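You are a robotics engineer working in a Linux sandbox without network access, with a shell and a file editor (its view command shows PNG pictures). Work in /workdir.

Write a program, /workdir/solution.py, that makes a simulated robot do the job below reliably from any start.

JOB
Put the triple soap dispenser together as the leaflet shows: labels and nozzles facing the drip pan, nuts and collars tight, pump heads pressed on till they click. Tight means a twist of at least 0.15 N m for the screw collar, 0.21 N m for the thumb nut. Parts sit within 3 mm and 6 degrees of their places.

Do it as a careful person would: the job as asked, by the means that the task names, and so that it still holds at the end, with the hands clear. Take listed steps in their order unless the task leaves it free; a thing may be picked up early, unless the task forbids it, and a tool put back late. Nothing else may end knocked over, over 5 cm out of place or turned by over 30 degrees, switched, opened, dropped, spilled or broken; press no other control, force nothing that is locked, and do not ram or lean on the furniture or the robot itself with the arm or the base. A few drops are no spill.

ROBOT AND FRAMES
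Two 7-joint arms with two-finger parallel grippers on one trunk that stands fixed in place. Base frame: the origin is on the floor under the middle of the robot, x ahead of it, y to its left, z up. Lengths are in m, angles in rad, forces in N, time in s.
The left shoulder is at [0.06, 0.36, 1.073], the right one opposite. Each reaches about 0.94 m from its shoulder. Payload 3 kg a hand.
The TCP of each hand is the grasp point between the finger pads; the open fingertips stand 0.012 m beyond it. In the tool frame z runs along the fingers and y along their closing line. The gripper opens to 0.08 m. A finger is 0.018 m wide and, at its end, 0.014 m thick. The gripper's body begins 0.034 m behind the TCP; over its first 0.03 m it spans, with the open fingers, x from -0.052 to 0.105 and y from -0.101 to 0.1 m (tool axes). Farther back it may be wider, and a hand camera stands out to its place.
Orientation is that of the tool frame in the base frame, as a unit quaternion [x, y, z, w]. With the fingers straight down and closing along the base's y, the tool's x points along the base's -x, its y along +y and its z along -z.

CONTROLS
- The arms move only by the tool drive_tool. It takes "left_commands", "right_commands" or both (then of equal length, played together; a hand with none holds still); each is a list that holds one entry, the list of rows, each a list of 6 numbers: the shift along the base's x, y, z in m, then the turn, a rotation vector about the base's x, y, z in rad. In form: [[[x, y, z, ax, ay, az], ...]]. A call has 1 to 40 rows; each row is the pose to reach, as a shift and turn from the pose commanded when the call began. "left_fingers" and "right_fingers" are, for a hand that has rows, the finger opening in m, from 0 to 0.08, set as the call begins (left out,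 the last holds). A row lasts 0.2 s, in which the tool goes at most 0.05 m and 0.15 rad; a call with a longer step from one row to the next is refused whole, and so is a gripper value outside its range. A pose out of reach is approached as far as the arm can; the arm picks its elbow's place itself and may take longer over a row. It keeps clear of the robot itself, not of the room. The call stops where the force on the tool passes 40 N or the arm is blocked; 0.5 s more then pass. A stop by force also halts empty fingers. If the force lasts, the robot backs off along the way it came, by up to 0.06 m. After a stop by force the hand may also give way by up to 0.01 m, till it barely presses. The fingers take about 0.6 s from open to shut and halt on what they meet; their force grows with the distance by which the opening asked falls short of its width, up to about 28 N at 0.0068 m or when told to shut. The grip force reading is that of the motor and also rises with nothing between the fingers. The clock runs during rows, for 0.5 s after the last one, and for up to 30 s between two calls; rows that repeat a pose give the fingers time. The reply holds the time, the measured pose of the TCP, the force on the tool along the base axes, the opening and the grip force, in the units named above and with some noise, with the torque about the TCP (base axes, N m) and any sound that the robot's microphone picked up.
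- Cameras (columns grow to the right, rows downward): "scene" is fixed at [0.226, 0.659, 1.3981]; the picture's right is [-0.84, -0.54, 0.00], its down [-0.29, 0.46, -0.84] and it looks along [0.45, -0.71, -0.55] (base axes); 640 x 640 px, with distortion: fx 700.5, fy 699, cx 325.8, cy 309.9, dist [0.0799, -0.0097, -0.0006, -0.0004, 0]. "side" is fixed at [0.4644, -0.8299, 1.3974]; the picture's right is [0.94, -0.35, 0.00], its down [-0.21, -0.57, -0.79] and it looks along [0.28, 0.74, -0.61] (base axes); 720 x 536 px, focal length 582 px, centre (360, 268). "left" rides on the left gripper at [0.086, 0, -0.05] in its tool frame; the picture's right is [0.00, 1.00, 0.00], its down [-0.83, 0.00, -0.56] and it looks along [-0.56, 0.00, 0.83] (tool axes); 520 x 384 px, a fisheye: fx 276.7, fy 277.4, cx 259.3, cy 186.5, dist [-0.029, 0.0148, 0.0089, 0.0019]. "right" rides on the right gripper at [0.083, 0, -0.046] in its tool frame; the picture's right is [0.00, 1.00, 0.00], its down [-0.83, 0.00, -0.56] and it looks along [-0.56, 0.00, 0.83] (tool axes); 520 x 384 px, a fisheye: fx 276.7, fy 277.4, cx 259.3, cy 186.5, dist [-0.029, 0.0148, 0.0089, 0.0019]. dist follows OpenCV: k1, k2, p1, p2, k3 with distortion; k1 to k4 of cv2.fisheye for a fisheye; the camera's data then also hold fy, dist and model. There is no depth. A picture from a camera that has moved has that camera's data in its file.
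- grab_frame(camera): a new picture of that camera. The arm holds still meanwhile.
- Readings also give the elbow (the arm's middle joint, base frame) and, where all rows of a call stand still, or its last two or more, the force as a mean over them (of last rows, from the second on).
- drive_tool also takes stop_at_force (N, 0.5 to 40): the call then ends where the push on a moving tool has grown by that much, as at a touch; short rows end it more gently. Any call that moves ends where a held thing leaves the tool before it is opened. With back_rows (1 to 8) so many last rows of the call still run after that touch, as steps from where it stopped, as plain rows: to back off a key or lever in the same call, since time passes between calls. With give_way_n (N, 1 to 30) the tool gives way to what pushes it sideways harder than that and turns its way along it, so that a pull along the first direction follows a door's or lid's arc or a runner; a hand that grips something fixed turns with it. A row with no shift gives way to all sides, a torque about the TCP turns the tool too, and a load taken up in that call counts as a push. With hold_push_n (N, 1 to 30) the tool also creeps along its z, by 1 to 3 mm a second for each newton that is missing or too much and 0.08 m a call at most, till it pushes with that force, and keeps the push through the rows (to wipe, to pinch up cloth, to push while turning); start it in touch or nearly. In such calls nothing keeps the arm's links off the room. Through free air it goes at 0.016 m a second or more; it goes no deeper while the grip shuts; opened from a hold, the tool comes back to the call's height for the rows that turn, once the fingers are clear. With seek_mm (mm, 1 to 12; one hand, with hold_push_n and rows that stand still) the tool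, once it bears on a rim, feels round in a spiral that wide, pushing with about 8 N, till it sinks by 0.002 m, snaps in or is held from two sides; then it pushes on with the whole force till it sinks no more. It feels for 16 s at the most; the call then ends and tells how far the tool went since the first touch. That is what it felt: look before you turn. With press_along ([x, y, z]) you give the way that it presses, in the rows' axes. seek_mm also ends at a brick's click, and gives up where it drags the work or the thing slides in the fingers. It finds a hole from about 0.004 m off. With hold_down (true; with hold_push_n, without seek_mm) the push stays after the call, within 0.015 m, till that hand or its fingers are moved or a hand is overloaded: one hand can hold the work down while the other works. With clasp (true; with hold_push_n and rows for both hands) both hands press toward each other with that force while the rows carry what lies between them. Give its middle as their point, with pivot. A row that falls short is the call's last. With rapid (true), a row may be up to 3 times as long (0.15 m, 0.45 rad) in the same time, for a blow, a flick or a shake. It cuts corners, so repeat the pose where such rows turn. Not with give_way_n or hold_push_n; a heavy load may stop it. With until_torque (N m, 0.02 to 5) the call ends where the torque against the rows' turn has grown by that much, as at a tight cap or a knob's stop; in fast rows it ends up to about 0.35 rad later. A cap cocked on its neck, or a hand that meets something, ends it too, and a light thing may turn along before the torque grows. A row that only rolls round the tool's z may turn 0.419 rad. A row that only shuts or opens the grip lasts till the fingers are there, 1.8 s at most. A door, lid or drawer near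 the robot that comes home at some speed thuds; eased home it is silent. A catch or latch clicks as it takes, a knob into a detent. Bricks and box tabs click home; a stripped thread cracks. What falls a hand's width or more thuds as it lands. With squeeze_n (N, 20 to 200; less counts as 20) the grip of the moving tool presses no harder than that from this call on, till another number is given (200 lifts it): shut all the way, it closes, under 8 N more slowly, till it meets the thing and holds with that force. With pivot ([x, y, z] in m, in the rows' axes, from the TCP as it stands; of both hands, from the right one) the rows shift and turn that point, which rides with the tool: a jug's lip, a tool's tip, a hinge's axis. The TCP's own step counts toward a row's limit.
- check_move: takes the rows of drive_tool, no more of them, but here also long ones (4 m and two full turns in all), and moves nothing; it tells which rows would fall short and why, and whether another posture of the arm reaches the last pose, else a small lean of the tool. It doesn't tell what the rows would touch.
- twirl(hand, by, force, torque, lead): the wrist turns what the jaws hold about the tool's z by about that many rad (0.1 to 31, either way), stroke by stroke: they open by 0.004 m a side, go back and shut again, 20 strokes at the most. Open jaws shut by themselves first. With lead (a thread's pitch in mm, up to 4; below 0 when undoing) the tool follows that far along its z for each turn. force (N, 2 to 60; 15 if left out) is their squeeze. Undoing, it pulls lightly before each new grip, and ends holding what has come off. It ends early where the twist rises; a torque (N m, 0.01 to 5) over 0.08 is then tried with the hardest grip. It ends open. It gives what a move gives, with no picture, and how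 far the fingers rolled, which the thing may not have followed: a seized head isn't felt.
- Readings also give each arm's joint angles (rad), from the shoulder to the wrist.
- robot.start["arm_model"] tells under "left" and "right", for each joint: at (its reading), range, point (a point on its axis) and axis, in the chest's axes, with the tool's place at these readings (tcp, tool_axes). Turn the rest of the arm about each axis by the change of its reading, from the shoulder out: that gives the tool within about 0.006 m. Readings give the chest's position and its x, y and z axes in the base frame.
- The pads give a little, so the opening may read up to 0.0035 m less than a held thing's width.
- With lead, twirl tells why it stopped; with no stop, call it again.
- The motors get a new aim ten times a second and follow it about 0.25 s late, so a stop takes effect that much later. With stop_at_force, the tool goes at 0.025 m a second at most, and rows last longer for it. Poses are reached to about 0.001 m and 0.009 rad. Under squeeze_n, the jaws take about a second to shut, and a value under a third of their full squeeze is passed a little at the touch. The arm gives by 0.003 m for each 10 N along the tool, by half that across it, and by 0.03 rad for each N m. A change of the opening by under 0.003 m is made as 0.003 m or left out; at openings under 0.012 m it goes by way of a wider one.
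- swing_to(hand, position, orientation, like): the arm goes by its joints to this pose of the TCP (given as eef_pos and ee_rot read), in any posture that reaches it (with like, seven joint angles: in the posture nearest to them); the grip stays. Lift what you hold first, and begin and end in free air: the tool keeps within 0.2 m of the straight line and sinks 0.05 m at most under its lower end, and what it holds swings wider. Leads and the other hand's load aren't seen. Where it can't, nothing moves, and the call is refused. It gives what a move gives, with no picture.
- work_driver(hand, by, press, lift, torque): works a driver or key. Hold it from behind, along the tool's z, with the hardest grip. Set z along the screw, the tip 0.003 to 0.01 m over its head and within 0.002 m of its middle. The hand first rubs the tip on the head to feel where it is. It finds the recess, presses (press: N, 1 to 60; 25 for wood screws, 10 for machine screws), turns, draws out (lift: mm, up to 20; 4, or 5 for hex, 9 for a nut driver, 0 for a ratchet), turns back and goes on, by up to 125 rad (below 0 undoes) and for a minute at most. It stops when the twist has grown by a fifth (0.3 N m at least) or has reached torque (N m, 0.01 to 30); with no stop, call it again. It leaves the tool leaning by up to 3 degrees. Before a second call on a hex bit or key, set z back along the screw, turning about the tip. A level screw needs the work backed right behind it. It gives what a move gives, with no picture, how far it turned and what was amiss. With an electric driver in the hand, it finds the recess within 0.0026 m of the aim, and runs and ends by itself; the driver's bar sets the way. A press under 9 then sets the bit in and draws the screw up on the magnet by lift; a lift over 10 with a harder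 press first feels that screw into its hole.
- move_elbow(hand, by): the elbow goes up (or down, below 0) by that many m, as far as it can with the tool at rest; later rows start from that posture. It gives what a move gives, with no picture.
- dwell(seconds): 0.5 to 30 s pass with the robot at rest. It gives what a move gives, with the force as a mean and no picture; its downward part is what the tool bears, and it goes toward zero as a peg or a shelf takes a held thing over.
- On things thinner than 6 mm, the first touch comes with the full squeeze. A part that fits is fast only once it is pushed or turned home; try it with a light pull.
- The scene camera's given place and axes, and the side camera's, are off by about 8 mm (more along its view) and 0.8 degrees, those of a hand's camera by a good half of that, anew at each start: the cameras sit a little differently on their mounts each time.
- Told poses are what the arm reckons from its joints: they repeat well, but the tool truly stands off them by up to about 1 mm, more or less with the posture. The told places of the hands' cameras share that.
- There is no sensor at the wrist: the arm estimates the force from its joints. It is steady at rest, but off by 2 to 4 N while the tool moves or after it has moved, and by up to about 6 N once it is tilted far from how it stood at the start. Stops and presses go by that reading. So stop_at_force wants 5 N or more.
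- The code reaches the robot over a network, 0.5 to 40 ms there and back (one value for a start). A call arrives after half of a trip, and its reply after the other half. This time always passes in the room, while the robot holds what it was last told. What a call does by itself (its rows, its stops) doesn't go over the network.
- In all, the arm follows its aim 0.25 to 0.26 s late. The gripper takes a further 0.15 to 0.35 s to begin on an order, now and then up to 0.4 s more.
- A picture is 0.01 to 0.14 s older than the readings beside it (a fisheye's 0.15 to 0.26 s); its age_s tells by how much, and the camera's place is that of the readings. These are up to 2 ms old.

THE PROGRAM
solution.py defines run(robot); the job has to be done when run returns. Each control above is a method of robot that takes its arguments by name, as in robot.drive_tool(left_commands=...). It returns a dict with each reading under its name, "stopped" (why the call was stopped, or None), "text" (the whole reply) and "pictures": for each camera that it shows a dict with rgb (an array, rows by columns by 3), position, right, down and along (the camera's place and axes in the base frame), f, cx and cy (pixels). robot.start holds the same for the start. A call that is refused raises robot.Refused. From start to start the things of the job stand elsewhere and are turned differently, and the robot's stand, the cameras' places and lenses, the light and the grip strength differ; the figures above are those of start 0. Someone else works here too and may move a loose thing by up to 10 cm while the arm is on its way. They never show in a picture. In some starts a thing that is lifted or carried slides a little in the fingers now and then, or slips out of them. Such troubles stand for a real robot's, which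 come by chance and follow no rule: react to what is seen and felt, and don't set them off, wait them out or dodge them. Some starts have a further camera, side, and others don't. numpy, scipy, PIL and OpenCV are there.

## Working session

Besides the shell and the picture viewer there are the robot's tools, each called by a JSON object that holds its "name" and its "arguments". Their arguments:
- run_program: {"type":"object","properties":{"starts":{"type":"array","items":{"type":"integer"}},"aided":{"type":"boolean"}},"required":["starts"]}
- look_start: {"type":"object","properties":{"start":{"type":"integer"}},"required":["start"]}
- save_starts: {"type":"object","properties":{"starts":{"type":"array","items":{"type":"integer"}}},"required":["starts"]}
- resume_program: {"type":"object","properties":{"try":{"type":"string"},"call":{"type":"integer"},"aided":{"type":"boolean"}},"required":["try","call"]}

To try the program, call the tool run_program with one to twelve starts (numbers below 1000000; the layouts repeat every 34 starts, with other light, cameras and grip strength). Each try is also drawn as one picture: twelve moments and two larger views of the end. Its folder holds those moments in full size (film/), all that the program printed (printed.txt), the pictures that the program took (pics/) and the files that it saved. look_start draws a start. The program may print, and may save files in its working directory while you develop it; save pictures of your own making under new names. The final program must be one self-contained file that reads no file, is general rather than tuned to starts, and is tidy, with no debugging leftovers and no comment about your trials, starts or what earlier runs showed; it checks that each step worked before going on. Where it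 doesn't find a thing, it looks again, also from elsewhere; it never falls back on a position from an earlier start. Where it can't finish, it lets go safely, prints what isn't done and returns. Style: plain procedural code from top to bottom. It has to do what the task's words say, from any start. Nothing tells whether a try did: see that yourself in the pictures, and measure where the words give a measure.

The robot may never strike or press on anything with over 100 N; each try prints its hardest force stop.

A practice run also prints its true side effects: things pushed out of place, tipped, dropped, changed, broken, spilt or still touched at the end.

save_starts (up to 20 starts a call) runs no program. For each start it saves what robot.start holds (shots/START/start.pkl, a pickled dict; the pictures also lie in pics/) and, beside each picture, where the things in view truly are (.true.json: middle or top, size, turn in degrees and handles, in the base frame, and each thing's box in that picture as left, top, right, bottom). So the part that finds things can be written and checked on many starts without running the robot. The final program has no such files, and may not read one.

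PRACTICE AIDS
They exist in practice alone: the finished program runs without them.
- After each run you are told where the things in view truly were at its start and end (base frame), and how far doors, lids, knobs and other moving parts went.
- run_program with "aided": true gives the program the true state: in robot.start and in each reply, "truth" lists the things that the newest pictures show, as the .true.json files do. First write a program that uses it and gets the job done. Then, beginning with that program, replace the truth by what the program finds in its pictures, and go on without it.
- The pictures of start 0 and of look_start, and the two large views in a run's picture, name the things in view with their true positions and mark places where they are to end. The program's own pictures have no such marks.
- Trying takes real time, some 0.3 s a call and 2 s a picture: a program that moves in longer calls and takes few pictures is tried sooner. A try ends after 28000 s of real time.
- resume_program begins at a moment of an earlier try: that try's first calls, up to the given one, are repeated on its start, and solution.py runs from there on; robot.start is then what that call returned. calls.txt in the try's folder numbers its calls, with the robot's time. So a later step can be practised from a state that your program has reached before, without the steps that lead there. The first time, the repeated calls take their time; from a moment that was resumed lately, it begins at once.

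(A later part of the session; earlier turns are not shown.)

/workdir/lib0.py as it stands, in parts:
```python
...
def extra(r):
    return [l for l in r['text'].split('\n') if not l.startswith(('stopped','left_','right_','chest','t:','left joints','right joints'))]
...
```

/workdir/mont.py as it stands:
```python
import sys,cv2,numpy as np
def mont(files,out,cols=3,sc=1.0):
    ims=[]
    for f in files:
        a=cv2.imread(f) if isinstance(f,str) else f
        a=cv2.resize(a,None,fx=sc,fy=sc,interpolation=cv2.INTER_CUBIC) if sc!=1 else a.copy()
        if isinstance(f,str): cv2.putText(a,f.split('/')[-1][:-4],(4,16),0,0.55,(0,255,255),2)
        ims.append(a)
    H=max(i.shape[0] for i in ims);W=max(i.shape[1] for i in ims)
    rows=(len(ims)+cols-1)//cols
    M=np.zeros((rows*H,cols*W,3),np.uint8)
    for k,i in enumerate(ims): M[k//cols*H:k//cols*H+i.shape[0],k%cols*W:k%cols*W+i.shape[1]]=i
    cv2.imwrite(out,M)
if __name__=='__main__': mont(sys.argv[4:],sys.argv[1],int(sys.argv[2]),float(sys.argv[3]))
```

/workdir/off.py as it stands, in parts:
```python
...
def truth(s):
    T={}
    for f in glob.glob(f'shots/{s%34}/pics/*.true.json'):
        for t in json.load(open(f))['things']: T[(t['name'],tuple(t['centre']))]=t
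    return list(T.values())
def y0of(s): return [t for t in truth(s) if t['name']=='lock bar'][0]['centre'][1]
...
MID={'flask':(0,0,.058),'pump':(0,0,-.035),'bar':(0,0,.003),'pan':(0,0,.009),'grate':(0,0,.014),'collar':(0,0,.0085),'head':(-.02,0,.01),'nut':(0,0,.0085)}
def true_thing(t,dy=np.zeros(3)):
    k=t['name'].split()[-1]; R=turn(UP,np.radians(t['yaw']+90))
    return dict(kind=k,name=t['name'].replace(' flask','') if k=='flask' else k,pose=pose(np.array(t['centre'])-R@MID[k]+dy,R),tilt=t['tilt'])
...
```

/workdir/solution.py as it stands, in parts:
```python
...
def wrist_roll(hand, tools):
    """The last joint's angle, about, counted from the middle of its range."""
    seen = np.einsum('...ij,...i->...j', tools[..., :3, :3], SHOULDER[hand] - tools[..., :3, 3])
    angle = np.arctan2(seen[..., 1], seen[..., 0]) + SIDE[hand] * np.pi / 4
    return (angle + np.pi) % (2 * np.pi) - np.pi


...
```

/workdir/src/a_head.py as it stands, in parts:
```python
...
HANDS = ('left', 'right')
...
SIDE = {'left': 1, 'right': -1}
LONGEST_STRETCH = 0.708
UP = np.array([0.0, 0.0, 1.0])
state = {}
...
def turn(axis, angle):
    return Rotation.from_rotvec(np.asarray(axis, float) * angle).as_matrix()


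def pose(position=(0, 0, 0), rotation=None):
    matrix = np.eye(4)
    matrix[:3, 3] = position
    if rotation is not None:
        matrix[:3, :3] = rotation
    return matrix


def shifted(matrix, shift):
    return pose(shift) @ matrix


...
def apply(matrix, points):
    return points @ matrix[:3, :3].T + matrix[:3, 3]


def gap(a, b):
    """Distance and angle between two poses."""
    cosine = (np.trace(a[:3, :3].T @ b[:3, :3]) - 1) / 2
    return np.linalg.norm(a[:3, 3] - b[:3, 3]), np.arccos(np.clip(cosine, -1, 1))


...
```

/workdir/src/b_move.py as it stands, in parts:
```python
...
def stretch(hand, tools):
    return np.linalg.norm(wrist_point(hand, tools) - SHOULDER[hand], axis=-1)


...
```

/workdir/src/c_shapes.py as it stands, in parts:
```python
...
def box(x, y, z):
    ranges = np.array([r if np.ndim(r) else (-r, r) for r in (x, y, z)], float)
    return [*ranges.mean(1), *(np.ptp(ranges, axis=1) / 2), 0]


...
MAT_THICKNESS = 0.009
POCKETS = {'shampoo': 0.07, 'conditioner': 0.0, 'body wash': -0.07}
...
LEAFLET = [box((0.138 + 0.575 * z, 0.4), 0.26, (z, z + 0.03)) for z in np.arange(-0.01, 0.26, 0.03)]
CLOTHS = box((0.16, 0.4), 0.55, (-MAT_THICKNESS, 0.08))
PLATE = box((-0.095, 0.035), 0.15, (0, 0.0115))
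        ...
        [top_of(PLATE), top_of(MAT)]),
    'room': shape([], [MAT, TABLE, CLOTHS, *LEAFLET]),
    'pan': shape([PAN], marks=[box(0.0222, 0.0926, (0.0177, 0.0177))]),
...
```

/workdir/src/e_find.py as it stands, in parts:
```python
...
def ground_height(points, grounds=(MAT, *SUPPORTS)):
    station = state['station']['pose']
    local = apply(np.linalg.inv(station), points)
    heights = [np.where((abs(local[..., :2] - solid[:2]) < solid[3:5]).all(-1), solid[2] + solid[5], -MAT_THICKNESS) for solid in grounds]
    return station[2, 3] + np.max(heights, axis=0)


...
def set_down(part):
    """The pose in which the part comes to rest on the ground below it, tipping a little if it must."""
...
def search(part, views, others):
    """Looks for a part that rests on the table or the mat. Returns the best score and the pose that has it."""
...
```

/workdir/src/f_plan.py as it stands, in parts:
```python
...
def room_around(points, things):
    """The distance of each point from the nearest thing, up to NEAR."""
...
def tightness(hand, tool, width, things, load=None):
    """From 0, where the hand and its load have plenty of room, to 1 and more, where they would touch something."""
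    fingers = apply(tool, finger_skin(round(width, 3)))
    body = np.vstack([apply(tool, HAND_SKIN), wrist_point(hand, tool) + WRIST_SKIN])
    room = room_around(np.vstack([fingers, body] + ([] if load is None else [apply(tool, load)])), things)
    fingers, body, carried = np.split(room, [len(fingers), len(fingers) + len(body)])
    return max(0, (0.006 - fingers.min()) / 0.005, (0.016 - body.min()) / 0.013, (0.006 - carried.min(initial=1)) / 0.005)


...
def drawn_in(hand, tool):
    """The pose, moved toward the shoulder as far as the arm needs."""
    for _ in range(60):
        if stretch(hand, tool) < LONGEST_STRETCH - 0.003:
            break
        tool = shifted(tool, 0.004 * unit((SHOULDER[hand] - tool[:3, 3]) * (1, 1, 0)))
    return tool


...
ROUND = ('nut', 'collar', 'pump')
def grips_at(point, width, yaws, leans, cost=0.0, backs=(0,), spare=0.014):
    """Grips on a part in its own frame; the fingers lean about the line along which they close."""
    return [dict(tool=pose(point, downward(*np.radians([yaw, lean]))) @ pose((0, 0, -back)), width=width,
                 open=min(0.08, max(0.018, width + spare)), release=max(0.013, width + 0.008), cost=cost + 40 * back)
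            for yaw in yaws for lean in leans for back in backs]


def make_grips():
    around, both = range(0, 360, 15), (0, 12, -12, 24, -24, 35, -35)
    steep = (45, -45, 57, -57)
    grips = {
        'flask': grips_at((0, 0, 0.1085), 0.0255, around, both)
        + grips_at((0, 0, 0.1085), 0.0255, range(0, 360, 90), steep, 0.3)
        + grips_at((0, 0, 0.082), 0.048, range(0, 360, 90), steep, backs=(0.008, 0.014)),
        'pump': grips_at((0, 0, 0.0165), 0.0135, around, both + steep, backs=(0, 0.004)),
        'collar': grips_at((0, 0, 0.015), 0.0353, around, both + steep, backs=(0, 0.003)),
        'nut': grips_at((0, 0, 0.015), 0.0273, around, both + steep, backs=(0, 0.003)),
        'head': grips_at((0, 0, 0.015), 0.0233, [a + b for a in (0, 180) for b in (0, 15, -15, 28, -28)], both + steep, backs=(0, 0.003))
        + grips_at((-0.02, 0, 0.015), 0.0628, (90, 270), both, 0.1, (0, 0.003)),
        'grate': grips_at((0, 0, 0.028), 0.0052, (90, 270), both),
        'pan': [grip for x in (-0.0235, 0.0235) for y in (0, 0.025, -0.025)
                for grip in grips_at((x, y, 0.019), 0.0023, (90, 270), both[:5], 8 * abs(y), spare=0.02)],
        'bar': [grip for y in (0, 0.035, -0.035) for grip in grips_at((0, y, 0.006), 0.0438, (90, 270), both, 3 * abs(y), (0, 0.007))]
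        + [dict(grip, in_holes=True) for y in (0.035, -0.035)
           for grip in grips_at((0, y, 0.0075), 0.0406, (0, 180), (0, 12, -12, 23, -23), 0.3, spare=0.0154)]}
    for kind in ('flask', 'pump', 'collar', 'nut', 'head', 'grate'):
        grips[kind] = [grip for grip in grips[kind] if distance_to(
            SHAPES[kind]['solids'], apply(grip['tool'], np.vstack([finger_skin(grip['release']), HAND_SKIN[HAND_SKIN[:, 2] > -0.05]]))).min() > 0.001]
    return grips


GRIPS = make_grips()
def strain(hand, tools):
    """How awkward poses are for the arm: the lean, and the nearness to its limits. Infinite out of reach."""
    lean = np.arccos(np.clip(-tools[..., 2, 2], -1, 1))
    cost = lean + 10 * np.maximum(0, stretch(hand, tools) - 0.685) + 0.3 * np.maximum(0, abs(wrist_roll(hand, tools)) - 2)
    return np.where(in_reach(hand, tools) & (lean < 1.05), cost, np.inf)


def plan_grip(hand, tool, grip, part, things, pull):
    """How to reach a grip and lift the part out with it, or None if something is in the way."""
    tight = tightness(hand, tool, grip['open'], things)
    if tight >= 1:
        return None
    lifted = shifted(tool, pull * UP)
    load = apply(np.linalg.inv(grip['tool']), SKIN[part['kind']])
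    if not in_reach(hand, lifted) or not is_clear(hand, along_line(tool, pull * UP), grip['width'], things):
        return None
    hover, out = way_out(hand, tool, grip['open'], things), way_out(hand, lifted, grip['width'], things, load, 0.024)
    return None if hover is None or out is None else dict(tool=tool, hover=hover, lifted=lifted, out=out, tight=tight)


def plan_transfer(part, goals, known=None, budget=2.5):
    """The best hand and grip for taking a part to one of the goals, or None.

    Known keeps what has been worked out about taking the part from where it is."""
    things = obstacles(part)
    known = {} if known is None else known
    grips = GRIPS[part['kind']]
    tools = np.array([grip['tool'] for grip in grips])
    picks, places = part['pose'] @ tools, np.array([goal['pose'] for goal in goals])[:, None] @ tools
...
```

```bash
cd /workdir; python - <<'E'
s=open('src/f_plan.py').read()
a=s.index("def plan_transfer")
s=s[:a]+'''def obstacles(part=None):
    """Everything whose place is known, apart from this part."""
    station = state['station']
    return [dict(station, kind='room'), station] + [other for other in state['parts'] if other['pose'] is not None
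                                                    and (part is None or other['number'] != part['number'])]


def free_height(part):
    """How far the part has to rise to come free of what is around it."""
    skin, things = apply(part['pose'], SKIN[part['kind']]), obstacles(part)
    return next((height for height in np.arange(0.008, 0.13, 0.002) if room_around(skin + height * UP, things).min() > 0.0035), 0.13)


def grip_strains(kind, places):
    """The strain for each hand, each of the part's places and each grip; poses that have failed count extra."""
    tools = np.array(places)[:, None] @ np.array([grip['tool'] for grip in GRIPS[kind]])
    costs = np.array([strain(hand, tools) for hand in HANDS])
    for hand, failed in state['setbacks']:
        nearness = np.linalg.norm((tools - failed)[..., :3, :] * (1, 1, 1, 25), axis=(-2, -1))
        costs[HANDS.index(hand)] += 0.5 * np.maximum(0, 1 - nearness)
    return costs


def plan_transfer(part, goals, known, budget=3.0):
    """The best hand and grip for taking a part to one of the goals, or None. Known keeps the grips looked into so far."""
    things, grips = obstacles(part), GRIPS[part['kind']]
    costs = (grip_strains(part['kind'], [part['pose']]) + grip_strains(part['kind'], [goal['pose'] for goal in goals])
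             + [grip['cost'] for grip in grips] + [[goal['cost']] for goal in goals])

    def look_into(hand, place, grip):
        tool = place @ grip['tool']
        key = hand, grip['open'], (tool.round(4) + 0).tobytes()
        if key not in known:
            rise = known.setdefault(place[:3, 2:].round(4).tobytes(), [])
            rise[:] = rise or [free_height(dict(part, pose=place))]
            known[key] = plan_grip(hand, tool, grip, part, things, rise[0])
        return known[key]

    best = dict(cost=budget)
    for h, g, i in zip(*np.unravel_index(np.argsort(costs, axis=None), costs.shape)):
        hand, goal, grip, cost = HANDS[h], goals[g], grips[i], costs[h, g, i]
        if cost > best['cost'] - 0.1:
            break
        pick = (goal['spare'] or 'in holes' not in grip) and look_into(hand, part['pose'], grip)
        place = pick and cost + pick['cost'] < best['cost'] and look_into(hand, goal['pose'], dict(grip, open=grip['release']))
        if place and cost + pick['cost'] + place['cost'] < best['cost']:
            best = dict(cost=cost + pick['cost'] + place['cost'], part=part, hand=hand, grip=grip, goal=goal, pick=pick, place=place)
    return best if 'hand' in best else None


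def spare_places(part):
    """Free places on the mat where the part can be set down upright, to be gripped anew."""
    kind, station = part['kind'], state['station']['pose']
    if kind == 'bar':
        return [station @ pose((-0.173, -0.099, 0.01), turn(UP, yaw)) for yaw in (0, np.pi)]
    spots = [(-0.15, y) for y in np.arange(-0.13, 0.34, 0.035)] + list(itertools.product((-0.07, 0.0), (0.22, 0.27, 0.32)))
    places = [station @ pose((x, y, 0), turn(UP, np.radians(yaw))) for x, y in spots
              for yaw in range(0, 360, 180 if kind in ('pan', 'grate') else 45)]
    things = obstacles(part)[1:]
    return [place for place in places if kind != 'pump' and room_around(apply(place, SKIN[kind]), things).min() > 0.008]


def plan_detour(part, goals, known, budget):
    """The first of two transfers that take a part to one of the goals by way of a spare place, or None."""
    places = [place for place in spare_places(part) if gap(place, part['pose'])[0] > 0.01 or gap(place, part['pose'])[1] > 0.5]
    if not places:
        return None
    last = grip_strains(part['kind'], [goal['pose'] for goal in goals]).min(1, keepdims=True)
    least = (grip_strains(part['kind'], places) + last).min((0, 2))
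    stops = [dict(pose=place, spare=True, cost=cost + 0.3 * gap(place, goals[0]['pose'])[0]) for place, cost in zip(places, least)]
    best = None
    for _ in range(8):
        plan = plan_transfer(part, stops, known, best['cost'] if best else budget)
        if plan is None:
            break
        onward = plan_transfer(dict(part, pose=plan['goal']['pose']), goals, known)
        plan['cost'] += (onward['cost'] if onward else 2) - plan['goal']['cost']
        plan['goal']['cost'] = np.inf
        if plan['cost'] < (best['cost'] if best else budget):
            best = plan
    return best


def plan_move(part, goals):
    """How to take the part to one of the goals, directly or by a detour. None if there is no way."""
    known = {}
    direct = plan_transfer(part, goals, known)
    detour = (direct is None or direct['cost'] > 1.5) and plan_detour(part, goals, known, direct['cost'] - 0.7 if direct else 5)
    return dict(detour, cost=detour['cost'] + 0.7) if detour else direct


def goals_at(kind, support, offset):
    """The poses, all equally right, in which a part sits at that offset from its support."""
    step = 15 if kind in ROUND else 360 if kind in ('flask', 'head') else 180
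    level = state['station']['pose'][:3, :3]
    return [dict(pose=pose(support['pose'][:3, 3] + level @ offset, level @ turn(UP, np.radians(yaw))), spare=False, cost=0)
            for yaw in range(0, 360, step)]
'''
s=s.replace("dict(grip, in_holes=True)","{**grip, 'in holes': True}").replace("out=out, tight=tight)","out=out, cost=0.5 * tight)")
open('src/f_plan.py','w').write(s)
E
cat > t10.py <<'E'
from off import *
state['setbacks']=[]
def world_from_truth(s,rng):
    y0=y0of(s); S=dict(kind='station',name='base',pose=pose((.765,y0,.749))); state['station']=S; P=[]
    for t in truth(s):
        k=t['name'].split()[-1]; th=true_thing(t); 
        if k=='pump': continue
        if k=='flask' and t['tilt']>45:
            R=turn(UP,np.radians(t['yaw']+rng.choice([0,180])))@turn((0,1,0),np.pi/2)@turn(UP,rng.integers(4)*np.pi/2); th['pose']=pose(np.array(t['centre'])-R@MID[k],R)
        if t['tilt'] and k!='head': th['pose']=set_down(th)
        P.append(th)
    for p in RACK_HOLES: P.append(dict(kind='pump',name='pump',pose=S['pose']@pose(p)))
    state['parts']=P
    for i,p in enumerate(P): p['number']=i
    while sum(p['kind']=='nut' for p in P)<2:
        n=dict(kind='nut',name='nut',number=len(P),pose=S['pose']@pose((rng.uniform(-.14,.07),rng.uniform(-.365,-.27),0)))
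        if room_around(apply(n['pose'],SKIN['nut']),obstacles()[1:]).min()>.008: P.append(n)
def desc(p):
    l=lambda T: int(round(np.degrees(np.arccos(-T[2,2]))))
    return f"{p['hand'][0]}{l(p['pick']['tool'])}>{l(p['place']['tool'])}{'s' if p['goal']['spare'] else ''}:{p['cost']:.1f}"
def do(name,support,offset):
    o=[]; t0=time.time()
    for k in range(4):
        C=[p for p in state['parts'] if p['name']==name and not p.get('seated')]
        plans=[]
        for c in C:
            p=plan_move(c,goals_at(c['kind'],support,np.array(offset)))
            if p: plans.append(p)
            if p and p['cost']<.6: break
        if not plans: print(name[:4],*o,'FAIL!!!',end=' | '); C[0]['seated']=True; C[0]['pose']=goals_at(C[0]['kind'],support,np.array(offset))[0]['pose']; return C[0]
        p=min(plans,key=lambda p:p['cost']); o.append(desc(p)); p['part']['pose']=p['goal']['pose']
        if not p['goal']['spare']: break
    p['part']['seated']=True; print(name[:4],*o,f'({time.time()-t0:.0f}s)' if time.time()-t0>3 else '',end='| '); return p['part']
if __name__=='__main__':
  for s in map(int,sys.argv[1:]):
    world_from_truth(s,np.random.default_rng(s)); S=state['station']; print('\n==',s,y0of(s))
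    pan=do('pan',S,(-.062,0,.012)); do('grate',pan,(0,0,.004))
    bar=[p for p in state['parts'] if p['kind']=='bar'][0]
    p=plan_transfer(bar,[dict(pose=q,spare=True,cost=0) for q in spare_places(bar)],{}); print('park',desc(p) if p else 'FAIL!!!',end=' | '); bar['pose']=spare_places(bar)[0]
    F=[do(n,S,(0,y,.012)) for n,y in list(POCKETS.items())[::-1]]
    do('bar',S,(0,0,.104))
    for y in POSTS: do('nut',S,(0,y,.1135))
    P=[do('pump',f,(0,0,.116)) for f in F[::-1]]
    for f in F: do('collar',f,(0,0,.1095))
    for p in P: do('head',p,(0,0,.024))
E
time python t10.py 1 2 3 16
```

```text
== 1 0.0
pan l0>0:0.1 | grat l0>0:0.4 | park FAIL!!! | body l12>12:0.6 | /workdir/t10.py:19: RuntimeWarning: invalid value encountered in arccos
  l=lambda T: int(round(np.degrees(np.arccos(-T[2,2]))))
Traceback (most recent call last):
  File "/workdir/t10.py", line 40, in <module>
    F=[do(n,S,(0,y,.012)) for n,y in list(POCKETS.items())[::-1]]
       ~~^^^^^^^^^^^^^^^^
  File "/workdir/t10.py", line 31, in do
    p=min(plans,key=lambda p:p['cost']); o.append(desc(p)); p['part']['pose']=p['goal']['pose']
                                                  ~~~~^^^
  File "/workdir/t10.py", line 20, in desc
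    return f"{p['hand'][0]}{l(p['pick']['tool'])}>{l(p['place']['tool'])}{'s' if p['goal']['spare'] else ''}:{p['cost']:.1f}"
                                                   ~^^^^^^^^^^^^^^^^^^^^
  File "/workdir/t10.py", line 19, in <lambda>
    l=lambda T: int(round(np.degrees(np.arccos(-T[2,2]))))
                    ~~~~~^^^^^^^^^^^^^^^^^^^^^^^^^^^^^^^^
ValueError: cannot convert float NaN to integer

real	0m1.378s
user	0m1.426s
sys	0m0.065s
```

```bash
cd /workdir; sed -i 's/np.arccos(-T\[2,2\])/np.arccos(min(1,-T[2,2]))/' t10.py; cat > t11.py <<'E'
from t10 import *
for s in (1,3,16):
    world_from_truth(s,np.random.default_rng(s))
    bar=[p for p in state['parts'] if p['kind']=='bar'][0]; th=obstacles(bar); print(free_height(bar))
    for g in GRIPS['bar']:
        T=bar['pose']@g['tool']
        for h in HANDS:
            if stretch(h,T)<.715 and abs(wrist_roll(h,T))<2.8: print(s,h,'in holes' in g,T[:3,3],T[:3,2],round(stretch(h,T),3),round(wrist_roll(h,T),2),round(tightness(h,T,g['open'],th),2),plan_grip(h,T,g,bar,th,free_height(bar)) is not None)
E
python t11.py; grep -n -i "23" runs/007_start1/solution.py | cut -c1-250
```

```text
0.008
1 left True [0.848  0.035  0.7685] [ 0.3907  0.     -0.9205] 0.711 1.28 1.83 False
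1 left True [0.848  0.035  0.7685] [ 0.3907 -0.     -0.9205] 0.711 -1.86 0.97 False
1 right True [ 0.848  -0.035   0.7685] [ 0.3907  0.     -0.9205] 0.711 -1.28 1.83 False
1 right True [ 0.848  -0.035   0.7685] [ 0.3907 -0.     -0.9205] 0.711 1.86 0.97 False
0.008
3 right False [ 0.848 -0.2    0.767] [ 0.      0.4067 -0.9135] 0.714 0.76 3.08 False
3 right False [ 0.848  -0.2028  0.7734] [ 0.      0.4067 -0.9135] 0.712 0.76 3.08 False
3 right False [ 0.848 -0.2    0.767] [ 0.      0.5736 -0.8192] 0.714 0.84 3.08 False
3 right False [ 0.848  -0.204   0.7727] [ 0.      0.5736 -0.8192] 0.713 0.84 3.08 False
3 right False [ 0.848 -0.2    0.767] [ 0.      0.4067 -0.9135] 0.714 -2.38 3.08 False
3 right False [ 0.848  -0.2028  0.7734] [ 0.      0.4067 -0.9135] 0.712 -2.38 3.08 False
3 right False [ 0.848 -0.2    0.767] [ 0.      0.5736 -0.8192] 0.714 -2.3 3.08 False
3 right False [ 0.848  -0.204   0.7727] [ 0.      0.5736 -0.8192] 0.713 -2.3 3.08 False
3 right False [ 0.848 -0.235  0.767] [ 0.      0.2079 -0.9781] 0.712 0.71 3.08 False
3 right False [ 0.848  -0.2365  0.7738] [ 0.      0.2079 -0.9781] 0.711 0.71 3.08 False
3 right False [ 0.848 -0.235  0.767] [ 0.      0.4067 -0.9135] 0.711 0.8 3.08 False
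3 right False [ 0.848  -0.2378  0.7734] [ 0.      0.4067 -0.9135] 0.71 0.8 3.08 False
3 right False [ 0.848 -0.235  0.767] [ 0.      0.5736 -0.8192] 0.713 0.88 3.08 False
3 right False [ 0.848  -0.239   0.7727] [ 0.      0.5736 -0.8192] 0.712 0.88 3.08 False
3 right False [ 0.848 -0.235  0.767] [ 0.      0.2079 -0.9781] 0.712 -2.43 3.08 False
3 right False [ 0.848  -0.2365  0.7738] [ 0.      0.2079 -0.9781] 0.711 -2.43 3.08 False
3 right False [ 0.848 -0.235  0.767] [ 0.      0.4067 -0.9135] 0.711 -2.34 3.08 False
3 right False [ 0.848  -0.2378  0.7734] [ 0.      0.4067 -0.9135] 0.71 -2.34 3.08 False
3 right False [ 0.848 -0.235  0.767] [ 0.      0.5736 -0.8192] 0.713 -2.26 3.08 False
3 right False [ 0.848  -0.239   0.7727] [ 0.      0.5736 -0.8192] 0.712 -2.26 3.08 False
3 right True [ 0.848  -0.165   0.7685] [ 0.2079  0.     -0.9781] 0.694 -1.05 0.63 True
3 right True [ 0.848  -0.165   0.7685] [ 0.3907  0.     -0.9205] 0.668 -1.1 1.83 False
3 right True [ 0.848  -0.165   0.7685] [ 0.2079 -0.     -0.9781] 0.694 2.09 1.17 False
3 right True [ 0.848  -0.165   0.7685] [ 0.3907 -0.     -0.9205] 0.668 2.05 0.97 True
3 right True [ 0.848  -0.235   0.7685] [ 0.2079  0.     -0.9781] 0.68 -0.96 0.63 True
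3 right True [ 0.848  -0.235   0.7685] [ 0.3907  0.     -0.9205] 0.654 -0.99 1.83 False
3 right True [ 0.848  -0.235   0.7685] [ 0.2079 -0.     -0.9781] 0.68 2.18 1.17 False
3 right True [ 0.848  -0.235   0.7685] [ 0.3907 -0.     -0.9205] 0.654 2.15 0.97 True
0.008
16 left True [0.848  0.135  0.7685] [ 0.2079  0.     -0.9781] 0.702 1.09 0.63 True
16 left True [0.848  0.135  0.7685] [ 0.3907  0.     -0.9205] 0.676 1.14 1.83 False
16 left True [0.848  0.135  0.7685] [ 0.2079 -0.     -0.9781] 0.702 -2.05 1.17 False
16 left True [0.848  0.135  0.7685] [ 0.3907 -0.     -0.9205] 0.676 -2.0 0.97 True
16 left True [0.848  0.065  0.7685] [ 0.3907  0.     -0.9205] 0.699 1.24 1.83 False
16 left True [0.848  0.065  0.7685] [ 0.3907 -0.     -0.9205] 0.699 -1.9 0.97 True
58:    d=A([-.0233,0,0])
72:    h='left'; R=tool(pi,-np.radians(23)); z=R[:,2]; c=A([.8483,.0343,.764])
```

```bash
cd /workdir; sed -i 's/LONGEST_STRETCH = 0.708/LONGEST_STRETCH = 0.714/' src/a_head.py; sed -i 's/LONGEST_STRETCH - 0.003/LONGEST_STRETCH - 0.008/; s/(0.016 - body.min()) \/ 0.013/(0.016 - body.min()) \/ 0.014/; s/(0, y, 0.0075), 0.0406, (0, 180), (0, 12, -12, 23, -23)/(0, y, 0.008), 0.0406, (0, 180), (0, 12, -12, -18, -23, -26)/' src/f_plan.py; time python t10.py 1 2 3 16
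```

```text
== 1 0.0
pan l0>0:0.1 | grat l0>0:0.4 | park r23>23s:2.0 | body l12>12:0.5 | cond l0>0:0.2 | sham l0>0:0.2 | bar r0>0:0.6 | nut r0>0:0.2 | nut FAIL!!! | pump r12>12:0.7 | pump r12>12:0.6 | pump r0>0:0.2 | coll l12>12:0.9 | coll l0>0:0.4 | coll l0>0:0.2 | head r12>12:1.0 | head r12>12:1.0 | head r45>45:2.6 | 
== 2 0.0
pan l0>0:0.0 | grat l0>0:0.4 | park r23>23s:2.0 | body l12>12:0.6 | cond FAIL!!! | sham FAIL!!! | bar r0>0:0.6 | nut r0>0:0.2 | nut r24>24:1.3 | pump r12>12:0.7 | pump r12>12:0.6 | pump r0>0:0.2 | coll l12>12:0.9 | coll l0>0:0.4 | coll l0>0:0.2 | head r0>0s:0.9 l0>0:0.1 | head r12>12:1.0 | head FAIL!!! | 
== 3 -0.2
pan r0>0:0.0 | grat r0>0:0.5 | park r12>12s:1.2 | body l33>57s:2.9 r0>0:0.0 | cond r35>35:1.4 | sham r0>0:0.0 | bar r0>0:0.5 | nut r0>0:0.2 | nut r0>0:0.1 | pump r0>0:0.2 | pump r0>0:0.2 | pump r0>0:0.2 | coll r0>0:0.2 | coll r12>12:0.9 (5s)| coll l24>24:1.4 | head r0>0:0.1 | head r12>12:0.8 | head r12>12:1.0 | 
== 16 0.1
pan l13>0:0.2 | grat l0>0:0.4 | park l12>12s:1.3 | body l0>0:0.1 | cond l0>0:0.0 | sham l0>0:0.2 | bar l0>0:0.5 | nut r0>0:0.2 | nut r35>35s:2.9 l0>0:0.1 (4s)| pump l0>0:0.2 | pump l12>12:0.6 | pump r12>12:0.6 | coll l0>0:0.2 | coll l0>0:0.2 | coll l0>0:0.2 | head r0>0s:0.9 l0>0:0.1 (6s)| head r24>24:1.4 | head r24>24:1.5 | 
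real	0m43.758s
user	0m44.104s
sys	0m0.144s
```

```bash
cd /workdir; python - <<'E'
s=open('src/f_plan.py').read()
s=s.replace("+ grips_at((0, 0, 0.1085), 0.0255, range(0, 360, 90), steep, 0.3)","+ grips_at((0, 0, 0.1075), 0.0255, around, steep + (80, -80), 0.3, (0, 0.005))")
s=s.replace("+ grips_at((-0.02, 0, 0.015), 0.0628, (90, 270), both, 0.1, (0, 0.003)),","""+ grips_at((-0.02, 0, 0.015), 0.0628, (90, 270), both + steep, 0.1, (0, 0.003))
        + grips_at((-0.0258, 0, 0.015), 0.0628, (), both + steep, 0.4, (0, 0.003)),""")
s=s.replace("""
        + grips_at((-0.0258, 0, 0.015), 0.0628, (), both + steep, 0.4, (0, 0.003)),""",",")
a=s.index("def spare_places"); b=s.index("def plan_detour")
s=s[:a]+'''def spare_places(part):
    """Free places on the mat where the part can be set down, upright or as it lies, to be gripped anew."""
    kind, station = part['kind'], state['station']['pose']
    if kind == 'bar':
        return [station @ pose((-0.173, -0.099, 0.01), turn(UP, yaw)) for yaw in (0, np.pi)]
    rotations = [] if kind == 'pump' else [np.eye(3)]
    if part['pose'][2, 2] < 0.7:
        rotations.append(part['pose'][:3, :3])
    spots = [(-0.15, y) for y in np.arange(-0.13, 0.34, 0.035)] + list(itertools.product((-0.07, 0.0), (0.22, 0.27, 0.32)))
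    things, places = obstacles(part)[1:], []
    for rotation, (x, y), yaw in itertools.product(rotations, spots, range(0, 360, 180 if kind in ('pan', 'grate') else 45)):
        place = station @ pose((x, y, 0), turn(UP, np.radians(yaw)) @ rotation) @ pose(-SHAPES[kind]['solids'][0, :3])
        skin = apply(place, SKIN[kind])
        lift = (station[2, 3] - skin[:, 2].min()) * UP
        if room_around(skin[::3] + lift, things).min() > 0.008 and np.ptp(ground_height(skin)) == 0:
            places.append(shifted(place, lift))
    return places


'''+s[b:]
open('src/f_plan.py','w').write(s)
E
(python t10.py $(seq 0 16) > v/p1.txt &  python t10.py $(seq 17 33) > v/p2.txt; wait); cat v/p1.txt v/p2.txt | python -c "
import sys,re
for l in sys.stdin:
    if l.startswith('=='): print(l.strip(),end=': ')
    elif l.strip(): print(' | '.join(p.strip() for p in l.split('|') if 'FAIL' in p or re.search(r'(3\d|4\d|5\d)>|>(3\d|4\d|5\d)|\(\d\d',p)))
"
```

```text
== 0 -0.1: cond l33>57s:2.7 r0>0:0.0
== 1 0.0: nut FAIL!!! | head r45>45:2.6
== 2 0.0: cond FAIL!!! | sham FAIL!!! | head r45>45:2.3
== 3 -0.2: body l33>57s:2.9 r0>0:0.0 | cond r35>35:1.4
== 4 0.05: sham l33>57s:2.6 l0>0:0.0
== 5 0.0: nut FAIL!!!
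== 6 0.0: sham l33>57s:2.6 l0>0:0.0 | head FAIL!!!
== 7 -0.1: cond l33>57s:2.6 r0>0:0.0
== 8 -0.1: cond l10>10s:3.3 l33>57s:3.1 r0>0:0.0 (3s) | head r45>45:2.6
== 9 0.0: 
== 10 0.0: sham l55>35s:2.7 l0>0:0.0
== 11 -0.05: 
== 12 0.0: 
== 13 0.0: body FAIL!!!
== 14 0.0: sham l18>18s:4.3 l33>57s:2.6 l0>0:0.0 (3s)
== 15 0.0: body FAIL!!! | head r45>45:2.8 | head FAIL!!!
== 16 0.1: nut r35>35s:2.9 l0>0:0.1 (5s)
== 17 0.0: sham l33>57s:2.8 l0>0:0.0 | head FAIL!!!
== 18 0.0: body FAIL!!! | head r45>45:2.5 | head FAIL!!!
== 19 0.05: cond l36>57:2.4
== 20 -0.1: 
== 21 -0.1: coll l0>0s:1.0 r0>0:0.1 (14s)
== 22 0.0: 
== 23 0.0: sham FAIL!!! | head r45>45:2.4
== 24 -0.05: body l45>45:2.2 | head FAIL!!!
== 25 0.0: 
== 26 0.0: head FAIL!!!
== 27 0.0: body l45>45s:2.6 r0>0:0.0
== 28 0.0: body l33>57s:2.8 r0>0:0.0 | head FAIL!!!
== 29 0.05: 
== 30 -0.1: head FAIL!!!
== 31 -0.05: 
== 32 0.0: 
== 33 0.0: sham l33>57s:2.8 l0>0:0.0
```

```bash
cd /workdir; python - <<'E'
s=open('src/f_plan.py').read()
s=s.replace("backs=(0.008, 0.014)),","""backs=(0.008, 0.014))
        + [grip for z in (0.02, 0.045, 0.07)
           for grip in grips_at((0, 0, z), 0.048, range(0, 360, 90), (90, -90, 110, -110), 6 * abs(z - 0.045), (0.008,))],""")
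open('src/f_plan.py','w').write(s)
E
cat > t11.py <<'E'
from t10 import *
for s in (2,13,15,18,23):
  for seed in range(3):
    world_from_truth(s,np.random.default_rng(seed)); S=state['station']; print('\n',s,end=' ')
    for n,y in list(POCKETS.items())[::-1]:
        f=[p for p in state['parts'] if p['name']==n][0]
        if f['pose'][2,2]<.5: print(f['pose'][:2,2].round(1),end=' ')
        do(n,S,(0,y,.012))
E
python t11.py
```

```text
 2 body l12>12:0.6 | [-0.9  0.4] cond l33>57:2.6 | [0.1 1. ] sham FAIL!!! | 
 2 body l12>12:0.6 | [-0.9  0.4] cond l55>35s:3.1 l0>0:0.2 | [-0.1 -1. ] sham FAIL!!! | 
 2 body l12>12:0.6 | [ 0.9 -0.4] cond l0>0s:3.4 l36>57:2.4 | [0.1 1. ] sham FAIL!!! | 
 13 [ 1.  -0.2] body FAIL!!! | cond l0>0:0.2 | sham l0>0:0.0 | 
 13 [-1.   0.2] body l33>57s:3.5 l12>12:0.5 | cond l0>0:0.2 | sham l0>0:0.0 | 
 13 [ 1.  -0.2] body FAIL!!! | cond l0>0:0.2 | sham l0>0:0.0 | 
 15 [0.6 0.8] body FAIL!!! | cond l0>0:0.2 | sham l0>0:0.0 | 
 15 [-0.6 -0.8] body l33>57s:3.1 l12>12:0.5 | cond l0>0:0.2 | sham l0>0:0.0 | 
 15 [0.6 0.8] body l0>0s:3.2 FAIL!!! | cond l0>0:0.2 | sham l0>0:0.0 | 
 18 [0.9 0.4] body FAIL!!! | cond l0>0:0.2 | sham l0>0:0.0 | 
 18 [-0.9 -0.4] body l33>57s:3.2 l12>12:0.5 | cond l0>0:0.2 | sham l0>0:0.0 | 
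 18 [0.9 0.4] body l0>0s:3.1 l55>35:1.7 | cond l0>0:0.2 | sham l0>0:0.0 | 
 23 body l12>12:0.5 | cond l0>0:0.2 | [-1.   0.2] sham l33>57s:2.9 l0>0:0.0 | 
 23 body l12>12:0.5 | cond l0>0:0.2 | [ 1.  -0.2] sham FAIL!!! | 
 23 body l12>12:0.5 | cond l0>0:0.2 | [-1.   0.2] sham l0>0s:3.2 l0>0s:3.1 l33>57s:2.7 l0>0:0.0 (5s)| 
```

```bash
cd /workdir; cat > t11.py <<'E'
from t10 import *
for s,n in ((13,'body wash'),(2,'shampoo')):
    world_from_truth(s,np.random.default_rng(0)); S=state['station']
    f=[p for p in state['parts'] if p['name']==n][0]; th=obstacles(f); print(f['pose'],free_height(f),len(spare_places(f)))
    C=grip_strains('flask',[f['pose']])[0,0]; k=0
    for i in np.argsort(C)[:12]:
        g=GRIPS['flask'][i]; T=f['pose']@g['tool']
        print(g['tool'][:3,3],T[:3,2].round(2),round(C[i],2),round(stretch('left',T),3),round(tightness('left',T,g['open'],th),2),plan_grip('left',T,g,f,th,free_height(f)) is not None)
E
python t11.py
```

```text
[[-0.     -0.225   0.9744  0.7305]
 [ 0.     -0.9744 -0.225   0.473 ]
 [ 1.      0.      0.      0.7634]
 [ 0.      0.      0.      1.    ]] 0.008 9
[ 0.008 -0.     0.07 ] [-0. -0. -1.] 0.0 0.664 0 True
[ 0.008 -0.     0.02 ] [-0. -0. -1.] 0.0 0.618 0 True
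[ 0.008 -0.     0.045] [-0. -0. -1.] 0.0 0.641 0 True
[ 0.0075 -0.      0.0673] [ 0.33 -0.08 -0.94] 0.35 0.608 0 True
[ 0.0075 -0.      0.0423] [ 0.33 -0.08 -0.94] 0.35 0.586 0 True
[ 0.0075 -0.      0.0173] [ 0.33 -0.08 -0.94] 0.35 0.564 0 True
[0.0043 0.0025 0.1084] [-0.06  0.52 -0.85] 0.81 0.711 1.43 False
[0.     0.     0.1075] [-0.06  0.52 -0.85] 0.81 0.711 2.29 False
[0.0043 0.0025 0.1084] [-0.06  0.52 -0.85] 0.94 0.711 2.99 False
[0.     0.     0.1075] [-0.06  0.52 -0.85] 0.94 0.711 2.98 False
[0.0035 0.0035 0.1084] [-0.01  0.72 -0.7 ] 1.04 0.709 2.59 False
[0.     0.     0.1075] [-0.01  0.72 -0.7 ] 1.05 0.71 3.29 False
[[-0.      0.9986  0.0523  0.836 ]
 [-0.     -0.0523  0.9986  0.3901]
 [ 1.      0.      0.      0.7634]
 [ 0.      0.      0.      1.    ]] 0.052 44
[0.008 0.    0.02 ] [ 0. -0. -1.] 0.12 0.697 4.57 False
[0.008 0.    0.045] [ 0. -0. -1.] 0.15 0.7 5.64 False
[ 0.008 -0.     0.02 ] [ 0. -0. -1.] 0.19 0.697 4.57 False
[0.008 0.    0.07 ] [ 0. -0. -1.] 0.19 0.704 2.68 False
[ 0.008 -0.     0.045] [ 0. -0. -1.] 0.22 0.7 5.64 False
[ 0.008 -0.     0.07 ] [ 0. -0. -1.] 0.25 0.704 2.68 False
[ 0.0048 -0.0013  0.1084] [ 0.25 -0.19 -0.95] 0.31 0.676 1.56 False
[0.     0.     0.1075] [ 0.25 -0.19 -0.95] 0.31 0.678 1.69 False
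[ 0.0048 -0.0013  0.1084] [ 0.25 -0.19 -0.95] 0.31 0.676 1.56 False
[0.     0.     0.1075] [ 0.25 -0.19 -0.95] 0.31 0.678 1.69 False
[0.0075 0.     0.0173] [ 0.02  0.34 -0.94] 0.44 0.694 4.73 False
[0.0075 0.     0.0423] [ 0.02  0.34 -0.94] 0.45 0.695 5.51 False
```

```bash
cd /workdir; python - <<'E'
s=open('src/c_shapes.py').read()
s=s.replace("CLOTHS = box((0.16, 0.4), 0.55, (-MAT_THICKNESS, 0.08))","CLOTHS = [box((0.16, 0.4), 0.55, (-MAT_THICKNESS, 0.025)), box((0.2, 0.4), 0.55, (0.025, 0.08))]").replace("TABLE, CLOTHS,","TABLE, *CLOTHS,")
open('src/c_shapes.py','w').write(s)
s=open('src/f_plan.py').read()
s=s.replace("""    spots = [(-0.15, y) for y in np.arange(-0.13, 0.34, 0.035)] + list(itertools.product((-0.07, 0.0), (0.22, 0.27, 0.32)))
""","""    spots = [*itertools.product([-0.15], np.arange(-0.13, 0.34, 0.035)), *itertools.product((-0.07, 0.0), (0.22, 0.27, 0.32)),
             *itertools.product((-0.15, -0.08), (-0.46, 0.46))]
""")
s=s.replace("""        lift = (station[2, 3] - skin[:, 2].min()) * UP
        if room_around(skin[::3] + lift, things).min() > 0.008 and np.ptp(ground_height(skin)) == 0:
""","""        ground = ground_height(skin)
        lift = (ground[0] - skin[:, 2].min()) * UP
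        if np.ptp(ground) == 0 and room_around(skin[::3] + lift, things).min() > 0.008:
""")
s=s.replace("Free places on the mat where","Free places where")
s=s.replace("(onward['cost'] if onward else 2)","(onward['cost'] if onward else 3.5)").replace("if direct else 5)","if direct else 7)")
open('src/f_plan.py','w').write(s)
E
cat > t11.py <<'E'
from t10 import *
for s in (2,13,15,18,23):
  for seed in range(3):
    world_from_truth(s,np.random.default_rng(seed)); S=state['station']; print('\n',s,end=' ')
    for p in state['parts']:
        if p['kind'] in('pan','grate'): p['pose']=S['pose']@pose((-.062,0,.012))
        if p['kind']=='bar': p['pose']=spare_places(p)[0]
    for n,y in list(POCKETS.items())[::-1]:
        f=[p for p in state['parts'] if p['name']==n][0]
        if f['pose'][2,2]<.5: print(f['pose'][:2,2].round(1),end=' ')
        do(n,S,(0,y,.012))
E
python t11.py; cat > t12.py <<'E'
from t10 import *
for s in (6,15,17,18,24,26,28,30,1,5):
    world_from_truth(s,np.random.default_rng(s)); S=state['station']
    state['parts']=[p for p in state['parts'] if p['kind'] in (('head','nut','pump') if s in(1,5) else ('head',))]
    for f in state['parts']:
        if f['kind']=='pump' or (s in(1,5) and f['kind']=='head'): continue
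        th=obstacles(f); C=grip_strains(f['kind'],[f['pose']])[1,0]; G=GRIPS[f['kind']]
        t=[tightness('right',f['pose']@G[i]['tool'],G[i]['open'],th) if C[i]<9 else 9 for i in range(len(G))]; i=np.argmin(t)
        if t[i]>.8: print(s,f['kind'],apply(np.linalg.inv(S['pose']),f['pose'][:3,3]).round(3),'nozzle',np.degrees(np.arctan2(-f['pose'][1,0],-f['pose'][0,0])).round(),'best',round(t[i],2),round(C[i],2),G[i]['width'])
E
python t12.py
```

```text
 2 body l12>12:0.6 | [-0.9  0.4] cond l33>57:2.6 | [0.1 1. ] sham l36>57s:3.3 l0>0:0.0 | 
 2 body l12>12:0.6 | [-0.9  0.4] cond l55>35s:3.1 l0>0:0.2 | [-0.1 -1. ] sham l33>57s:2.8 l0>0:0.0 | 
 2 body l12>12:0.6 | [ 0.9 -0.4] cond l0>0s:3.4 l36>57:2.4 | [0.1 1. ] sham l0>0s:3.6 l55>35:2.4 (3s)| 
 13 [ 1.  -0.2] body FAIL!!! | cond l0>0:0.2 | sham l0>0:0.0 | 
 13 [-1.   0.2] body l33>57s:2.9 r0>0:0.0 | cond l0>0:0.2 | sham l0>0:0.0 | 
 13 [ 1.  -0.2] body l0>0s:2.9 l33>57:1.9 | cond l0>0:0.2 | sham l0>0:0.0 | 
 15 [0.6 0.8] body FAIL!!! | cond l0>0:0.2 | sham l0>0:0.0 | 
 15 [-0.6 -0.8] body l33>57s:2.6 r0>0:0.0 | cond l0>0:0.2 | sham l0>0:0.0 | 
 15 [0.6 0.8] body l0>0s:2.9 l33>57:1.9 | cond l0>0:0.2 | sham l0>0:0.0 | 
 18 [0.9 0.4] body FAIL!!! | cond l0>0:0.2 | sham l0>0:0.0 | 
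 18 [-0.9 -0.4] body l33>57s:2.6 r0>0:0.0 | cond l0>0:0.2 | sham l0>0:0.0 | 
 18 [0.9 0.4] body l0>0s:2.7 l55>35:1.7 | cond l0>0:0.2 | sham l0>0:0.0 | 
 23 body l12>12:0.5 | cond l0>0:0.2 | [-1.   0.2] sham l33>57s:2.9 l0>0:0.0 | 
 23 body l12>12:0.5 | cond l0>0:0.2 | [ 1.  -0.2] sham FAIL!!! | 
 23 body l12>12:0.5 | cond l0>0:0.2 | [-1.   0.2] sham l0>0s:3.6 l55>35:2.4 (3s)| 6 head [-0.115 -0.29   0.   ] nozzle -180.0 best 1.16 0.0 0.0233
6 head [-0.075 -0.291  0.   ] nozzle -15.0 best 1.02 0.79 0.0233
15 head [ 0.066 -0.248  0.   ] nozzle -86.0 best 1.43 0.13 0.0233
17 head [ 0.062 -0.253  0.   ] nozzle -69.0 best 1.28 1.09 0.0233
18 head [-0.118 -0.268  0.   ] nozzle -134.0 best 0.98 0.42 0.0233
18 head [ 0.077 -0.281  0.   ] nozzle -153.0 best 0.96 0.96 0.0233
26 head [-0.016 -0.273  0.   ] nozzle -140.0 best 1.16 0.0 0.0233
26 head [ 0.065 -0.29   0.   ] nozzle -180.0 best 1.14 0.08 0.0233
30 head [-0.047 -0.293  0.   ] nozzle 136.0 best 1.02 0.61 0.0233
1 nut [ 0.018 -0.314  0.   ] nozzle -180.0 best 0.99 0.21 0.0273
5 nut [-0.129 -0.329  0.   ] nozzle -180.0 best 1.34 0.21 0.0273
```

```bash
cd /workdir; cat > t11.py <<'E'
from t10 import *
world_from_truth(13,np.random.default_rng(0)); S=state['station']
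for p in state['parts']:
        if p['kind'] in('pan','grate'): p['pose']=S['pose']@pose((-.062,0,.012))
        if p['kind']=='bar': p['pose']=spare_places(p)[0]
f=[p for p in state['parts'] if p['name']=='body wash'][0]
P=spare_places(f); print(len(P),sum(p[2,2]<.5 for p in P)); goals=goals_at('flask',S,np.array((0,-.07,.012)))
last = grip_strains('flask', [goal['pose'] for goal in goals]).min(1, keepdims=True)
least = (grip_strains('flask', P) + last).min((0, 2)); print(least[[p[2,2]<.5 for p in P]].round(1))
st=[dict(pose=p,spare=True,cost=0) for p in P if p[2,2]<.5]
print(plan_transfer(f,st,{}))
E
python t11.py | cut -c1-300 | head
```

```text
96 36
[inf inf inf inf inf inf inf inf inf inf inf inf inf inf inf inf inf inf inf inf inf inf inf inf inf inf inf inf inf inf inf inf inf inf inf inf]
{'cost': np.float64(0.32), 'part': {'kind': 'flask', 'name': 'body wash', 'pose': array([[-0.    , -0.225 ,  0.9744,  0.7305],
       [ 0.    , -0.9744, -0.225 ,  0.473 ],
       [ 1.    ,  0.    ,  0.    ,  0.7634],
       [ 0.    ,  0.    ,  0.    ,  1.    ]]), 'tilt': 90, 'number': 2}, 'hand': 'left', 'grip': {'tool': array([[ 0.   , -0.   , -1.   ,  0.008],
       [-0.   , -1.   ,  0.   , -0.   ],
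       [-1.   ,  0.   , -0.   ,  0.045],
       [ 0.   ,  0.   ,  0.   ,  1.   ]]), 'width': 0.048, 'open': 0.062, 'release': 0.056, 'cost': 0.32}, 'goal': {'pose': array([[-0.    , -0.848 ,  0.5299,  0.6608],
       [ 0.    , -0.5299, -0.848 ,  0.4987],
```

```bash
cd /workdir; python - <<'E'
s=open('src/f_plan.py').read()
a=s.index("def plan_detour"); b=s.index("def plan_move")
s=s[:a]+'''def plan_detour(part, goals, known, budget):
    """The first of the transfers that take a part to one of the goals by way of spare places, or None."""
    kind = part['kind']
    places = [place for place in spare_places(part) if gap(place, part['pose'])[0] > 0.01 or gap(place, part['pose'])[1] > 0.5]
    if not places:
        return None
    if part['pose'][2, 2] < 0.7:
        goals = goals + [dict(pose=place, spare=True, cost=1.2) for place in places if place[2, 2] > 0.7]
    last = grip_strains(kind, [goal['pose'] for goal in goals]) + [[goal['cost']] for goal in goals]
    least = (grip_strains(kind, places) + last.min(1, keepdims=True)).min((0, 2))
    stops = [dict(pose=place, spare=True, cost=cost + 0.3 * gap(place, goals[0]['pose'])[0]) for place, cost in zip(places, least)]
    best = None
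    for _ in range(8):
        plan = plan_transfer(part, stops, known, best['cost'] if best else budget)
        if plan is None:
            break
        onward = plan_transfer(dict(part, pose=plan['goal']['pose']), goals, known, 4)
        plan['cost'] += (onward['cost'] if onward else 4) - plan['goal']['cost']
        plan['goal']['cost'] = np.inf
        if plan['cost'] < (best['cost'] if best else budget):
            best = plan
    return best


'''+s[b:]
s=s.replace("if direct else 7)","if direct else 8)")
s=s.replace("""both + steep, 0.1, (0, 0.003)),
""","""both + steep, 0.1, (0, 0.003))
        + [grip for x in (-0.026, -0.04) for grip in grips_at((x, 0, 0.019), 0.0084, (0, 180), both + steep, 0.4)],
""")
s=s.replace("""    for kind in ('flask', 'pump', 'collar', 'nut', 'head', 'grate'):
""","""    for kind in ('collar', 'nut', 'head'):
        grips[kind] += [dict(grip, open=grip['width'] + 0.006, release=grip['width'] + 0.006, cost=grip['cost'] + 0.4) for grip in grips[kind]]
    for kind in ('flask', 'pump', 'collar', 'nut', 'head', 'grate'):
""")
open('src/f_plan.py','w').write(s)
E
cat > pall.sh <<'E'
(python t10.py $(seq 0 16) > v/p1.txt &  python t10.py $(seq 17 33) > v/p2.txt; wait); cat v/p1.txt v/p2.txt | python -c "
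import sys,re
for l in sys.stdin:
    if l.startswith('=='): print(l.strip(),end=': ')
    elif l.strip(): print(' | '.join(p.strip() for p in l.split('|') if 'FAIL' in p or re.search(r'(3\d|4\d|5\d)>|>(3\d|4\d|5\d)|\(\d\d',p)))
"
E
time sh pall.sh
```

```text
== 0 -0.1: cond l33>57s:2.7 r0>0:0.0 | coll r12>12:0.8 (11s)
== 1 0.0: 
== 2 0.0: cond l0>0s:3.4 l36>57:2.4 | sham l0>0s:3.6 l55>35:2.4 (3s)
== 3 -0.2: body l0>0s:2.6 r55>35:1.6 | cond r35>35:1.4
== 4 0.05: sham l33>57s:2.6 l0>0:0.0
== 5 0.0: nut FAIL!!!
== 6 0.0: sham l33>57s:2.6 l0>0:0.0
== 7 -0.1: cond l33>57s:2.6 r0>0:0.0
== 8 -0.1: cond l0>0s:3.0 l56>35:2.0 | head r45>45:2.6
== 9 0.0: 
== 10 0.0: sham l55>35s:2.7 l0>0:0.0
== 11 -0.05: 
== 12 0.0: 
== 13 0.0: body l0>0s:4.1 l55>35s:2.6 r0>0:0.0
== 14 0.0: sham l0>0s:4.1 l33>57s:2.6 l0>0:0.0 (5s)
== 15 0.0: body l0>0s:4.1 l33>57s:2.6 r0>0:0.0 | head r45>45:2.3
== 16 0.1: nut r35>35s:2.9 l0>0:0.1 (9s)
== 17 0.0: sham l0>0s:4.1 l55>35s:2.5 l0>0:0.0 | head FAIL!!!
== 18 0.0: body l0>0s:2.7 l55>35:1.7 | head r45>45:2.5
== 19 0.05: cond l36>57:2.4
== 20 -0.1: coll r12>12:0.8 (11s)
== 21 -0.1: coll l0>0s:1.0 r0>0:0.1 (16s)
== 22 0.0: 
== 23 0.0: sham l0>0s:4.1 l33>57s:2.6 l0>0:0.0
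== 24 -0.05: body l45>45:2.2
== 25 0.0: 
== 26 0.0: head r45>45:2.3
== 27 0.0: body l45>45s:2.6 r0>0:0.0
== 28 0.0: body l33>57s:2.8 r0>0:0.0
== 29 0.05: 
== 30 -0.1: head FAIL!!!
== 31 -0.05: 
== 32 0.0: 
== 33 0.0: sham l0>0s:3.4 l55>35:2.4 (4s)
real	3m41.913s
user	7m1.975s
sys	0m0.573s
```

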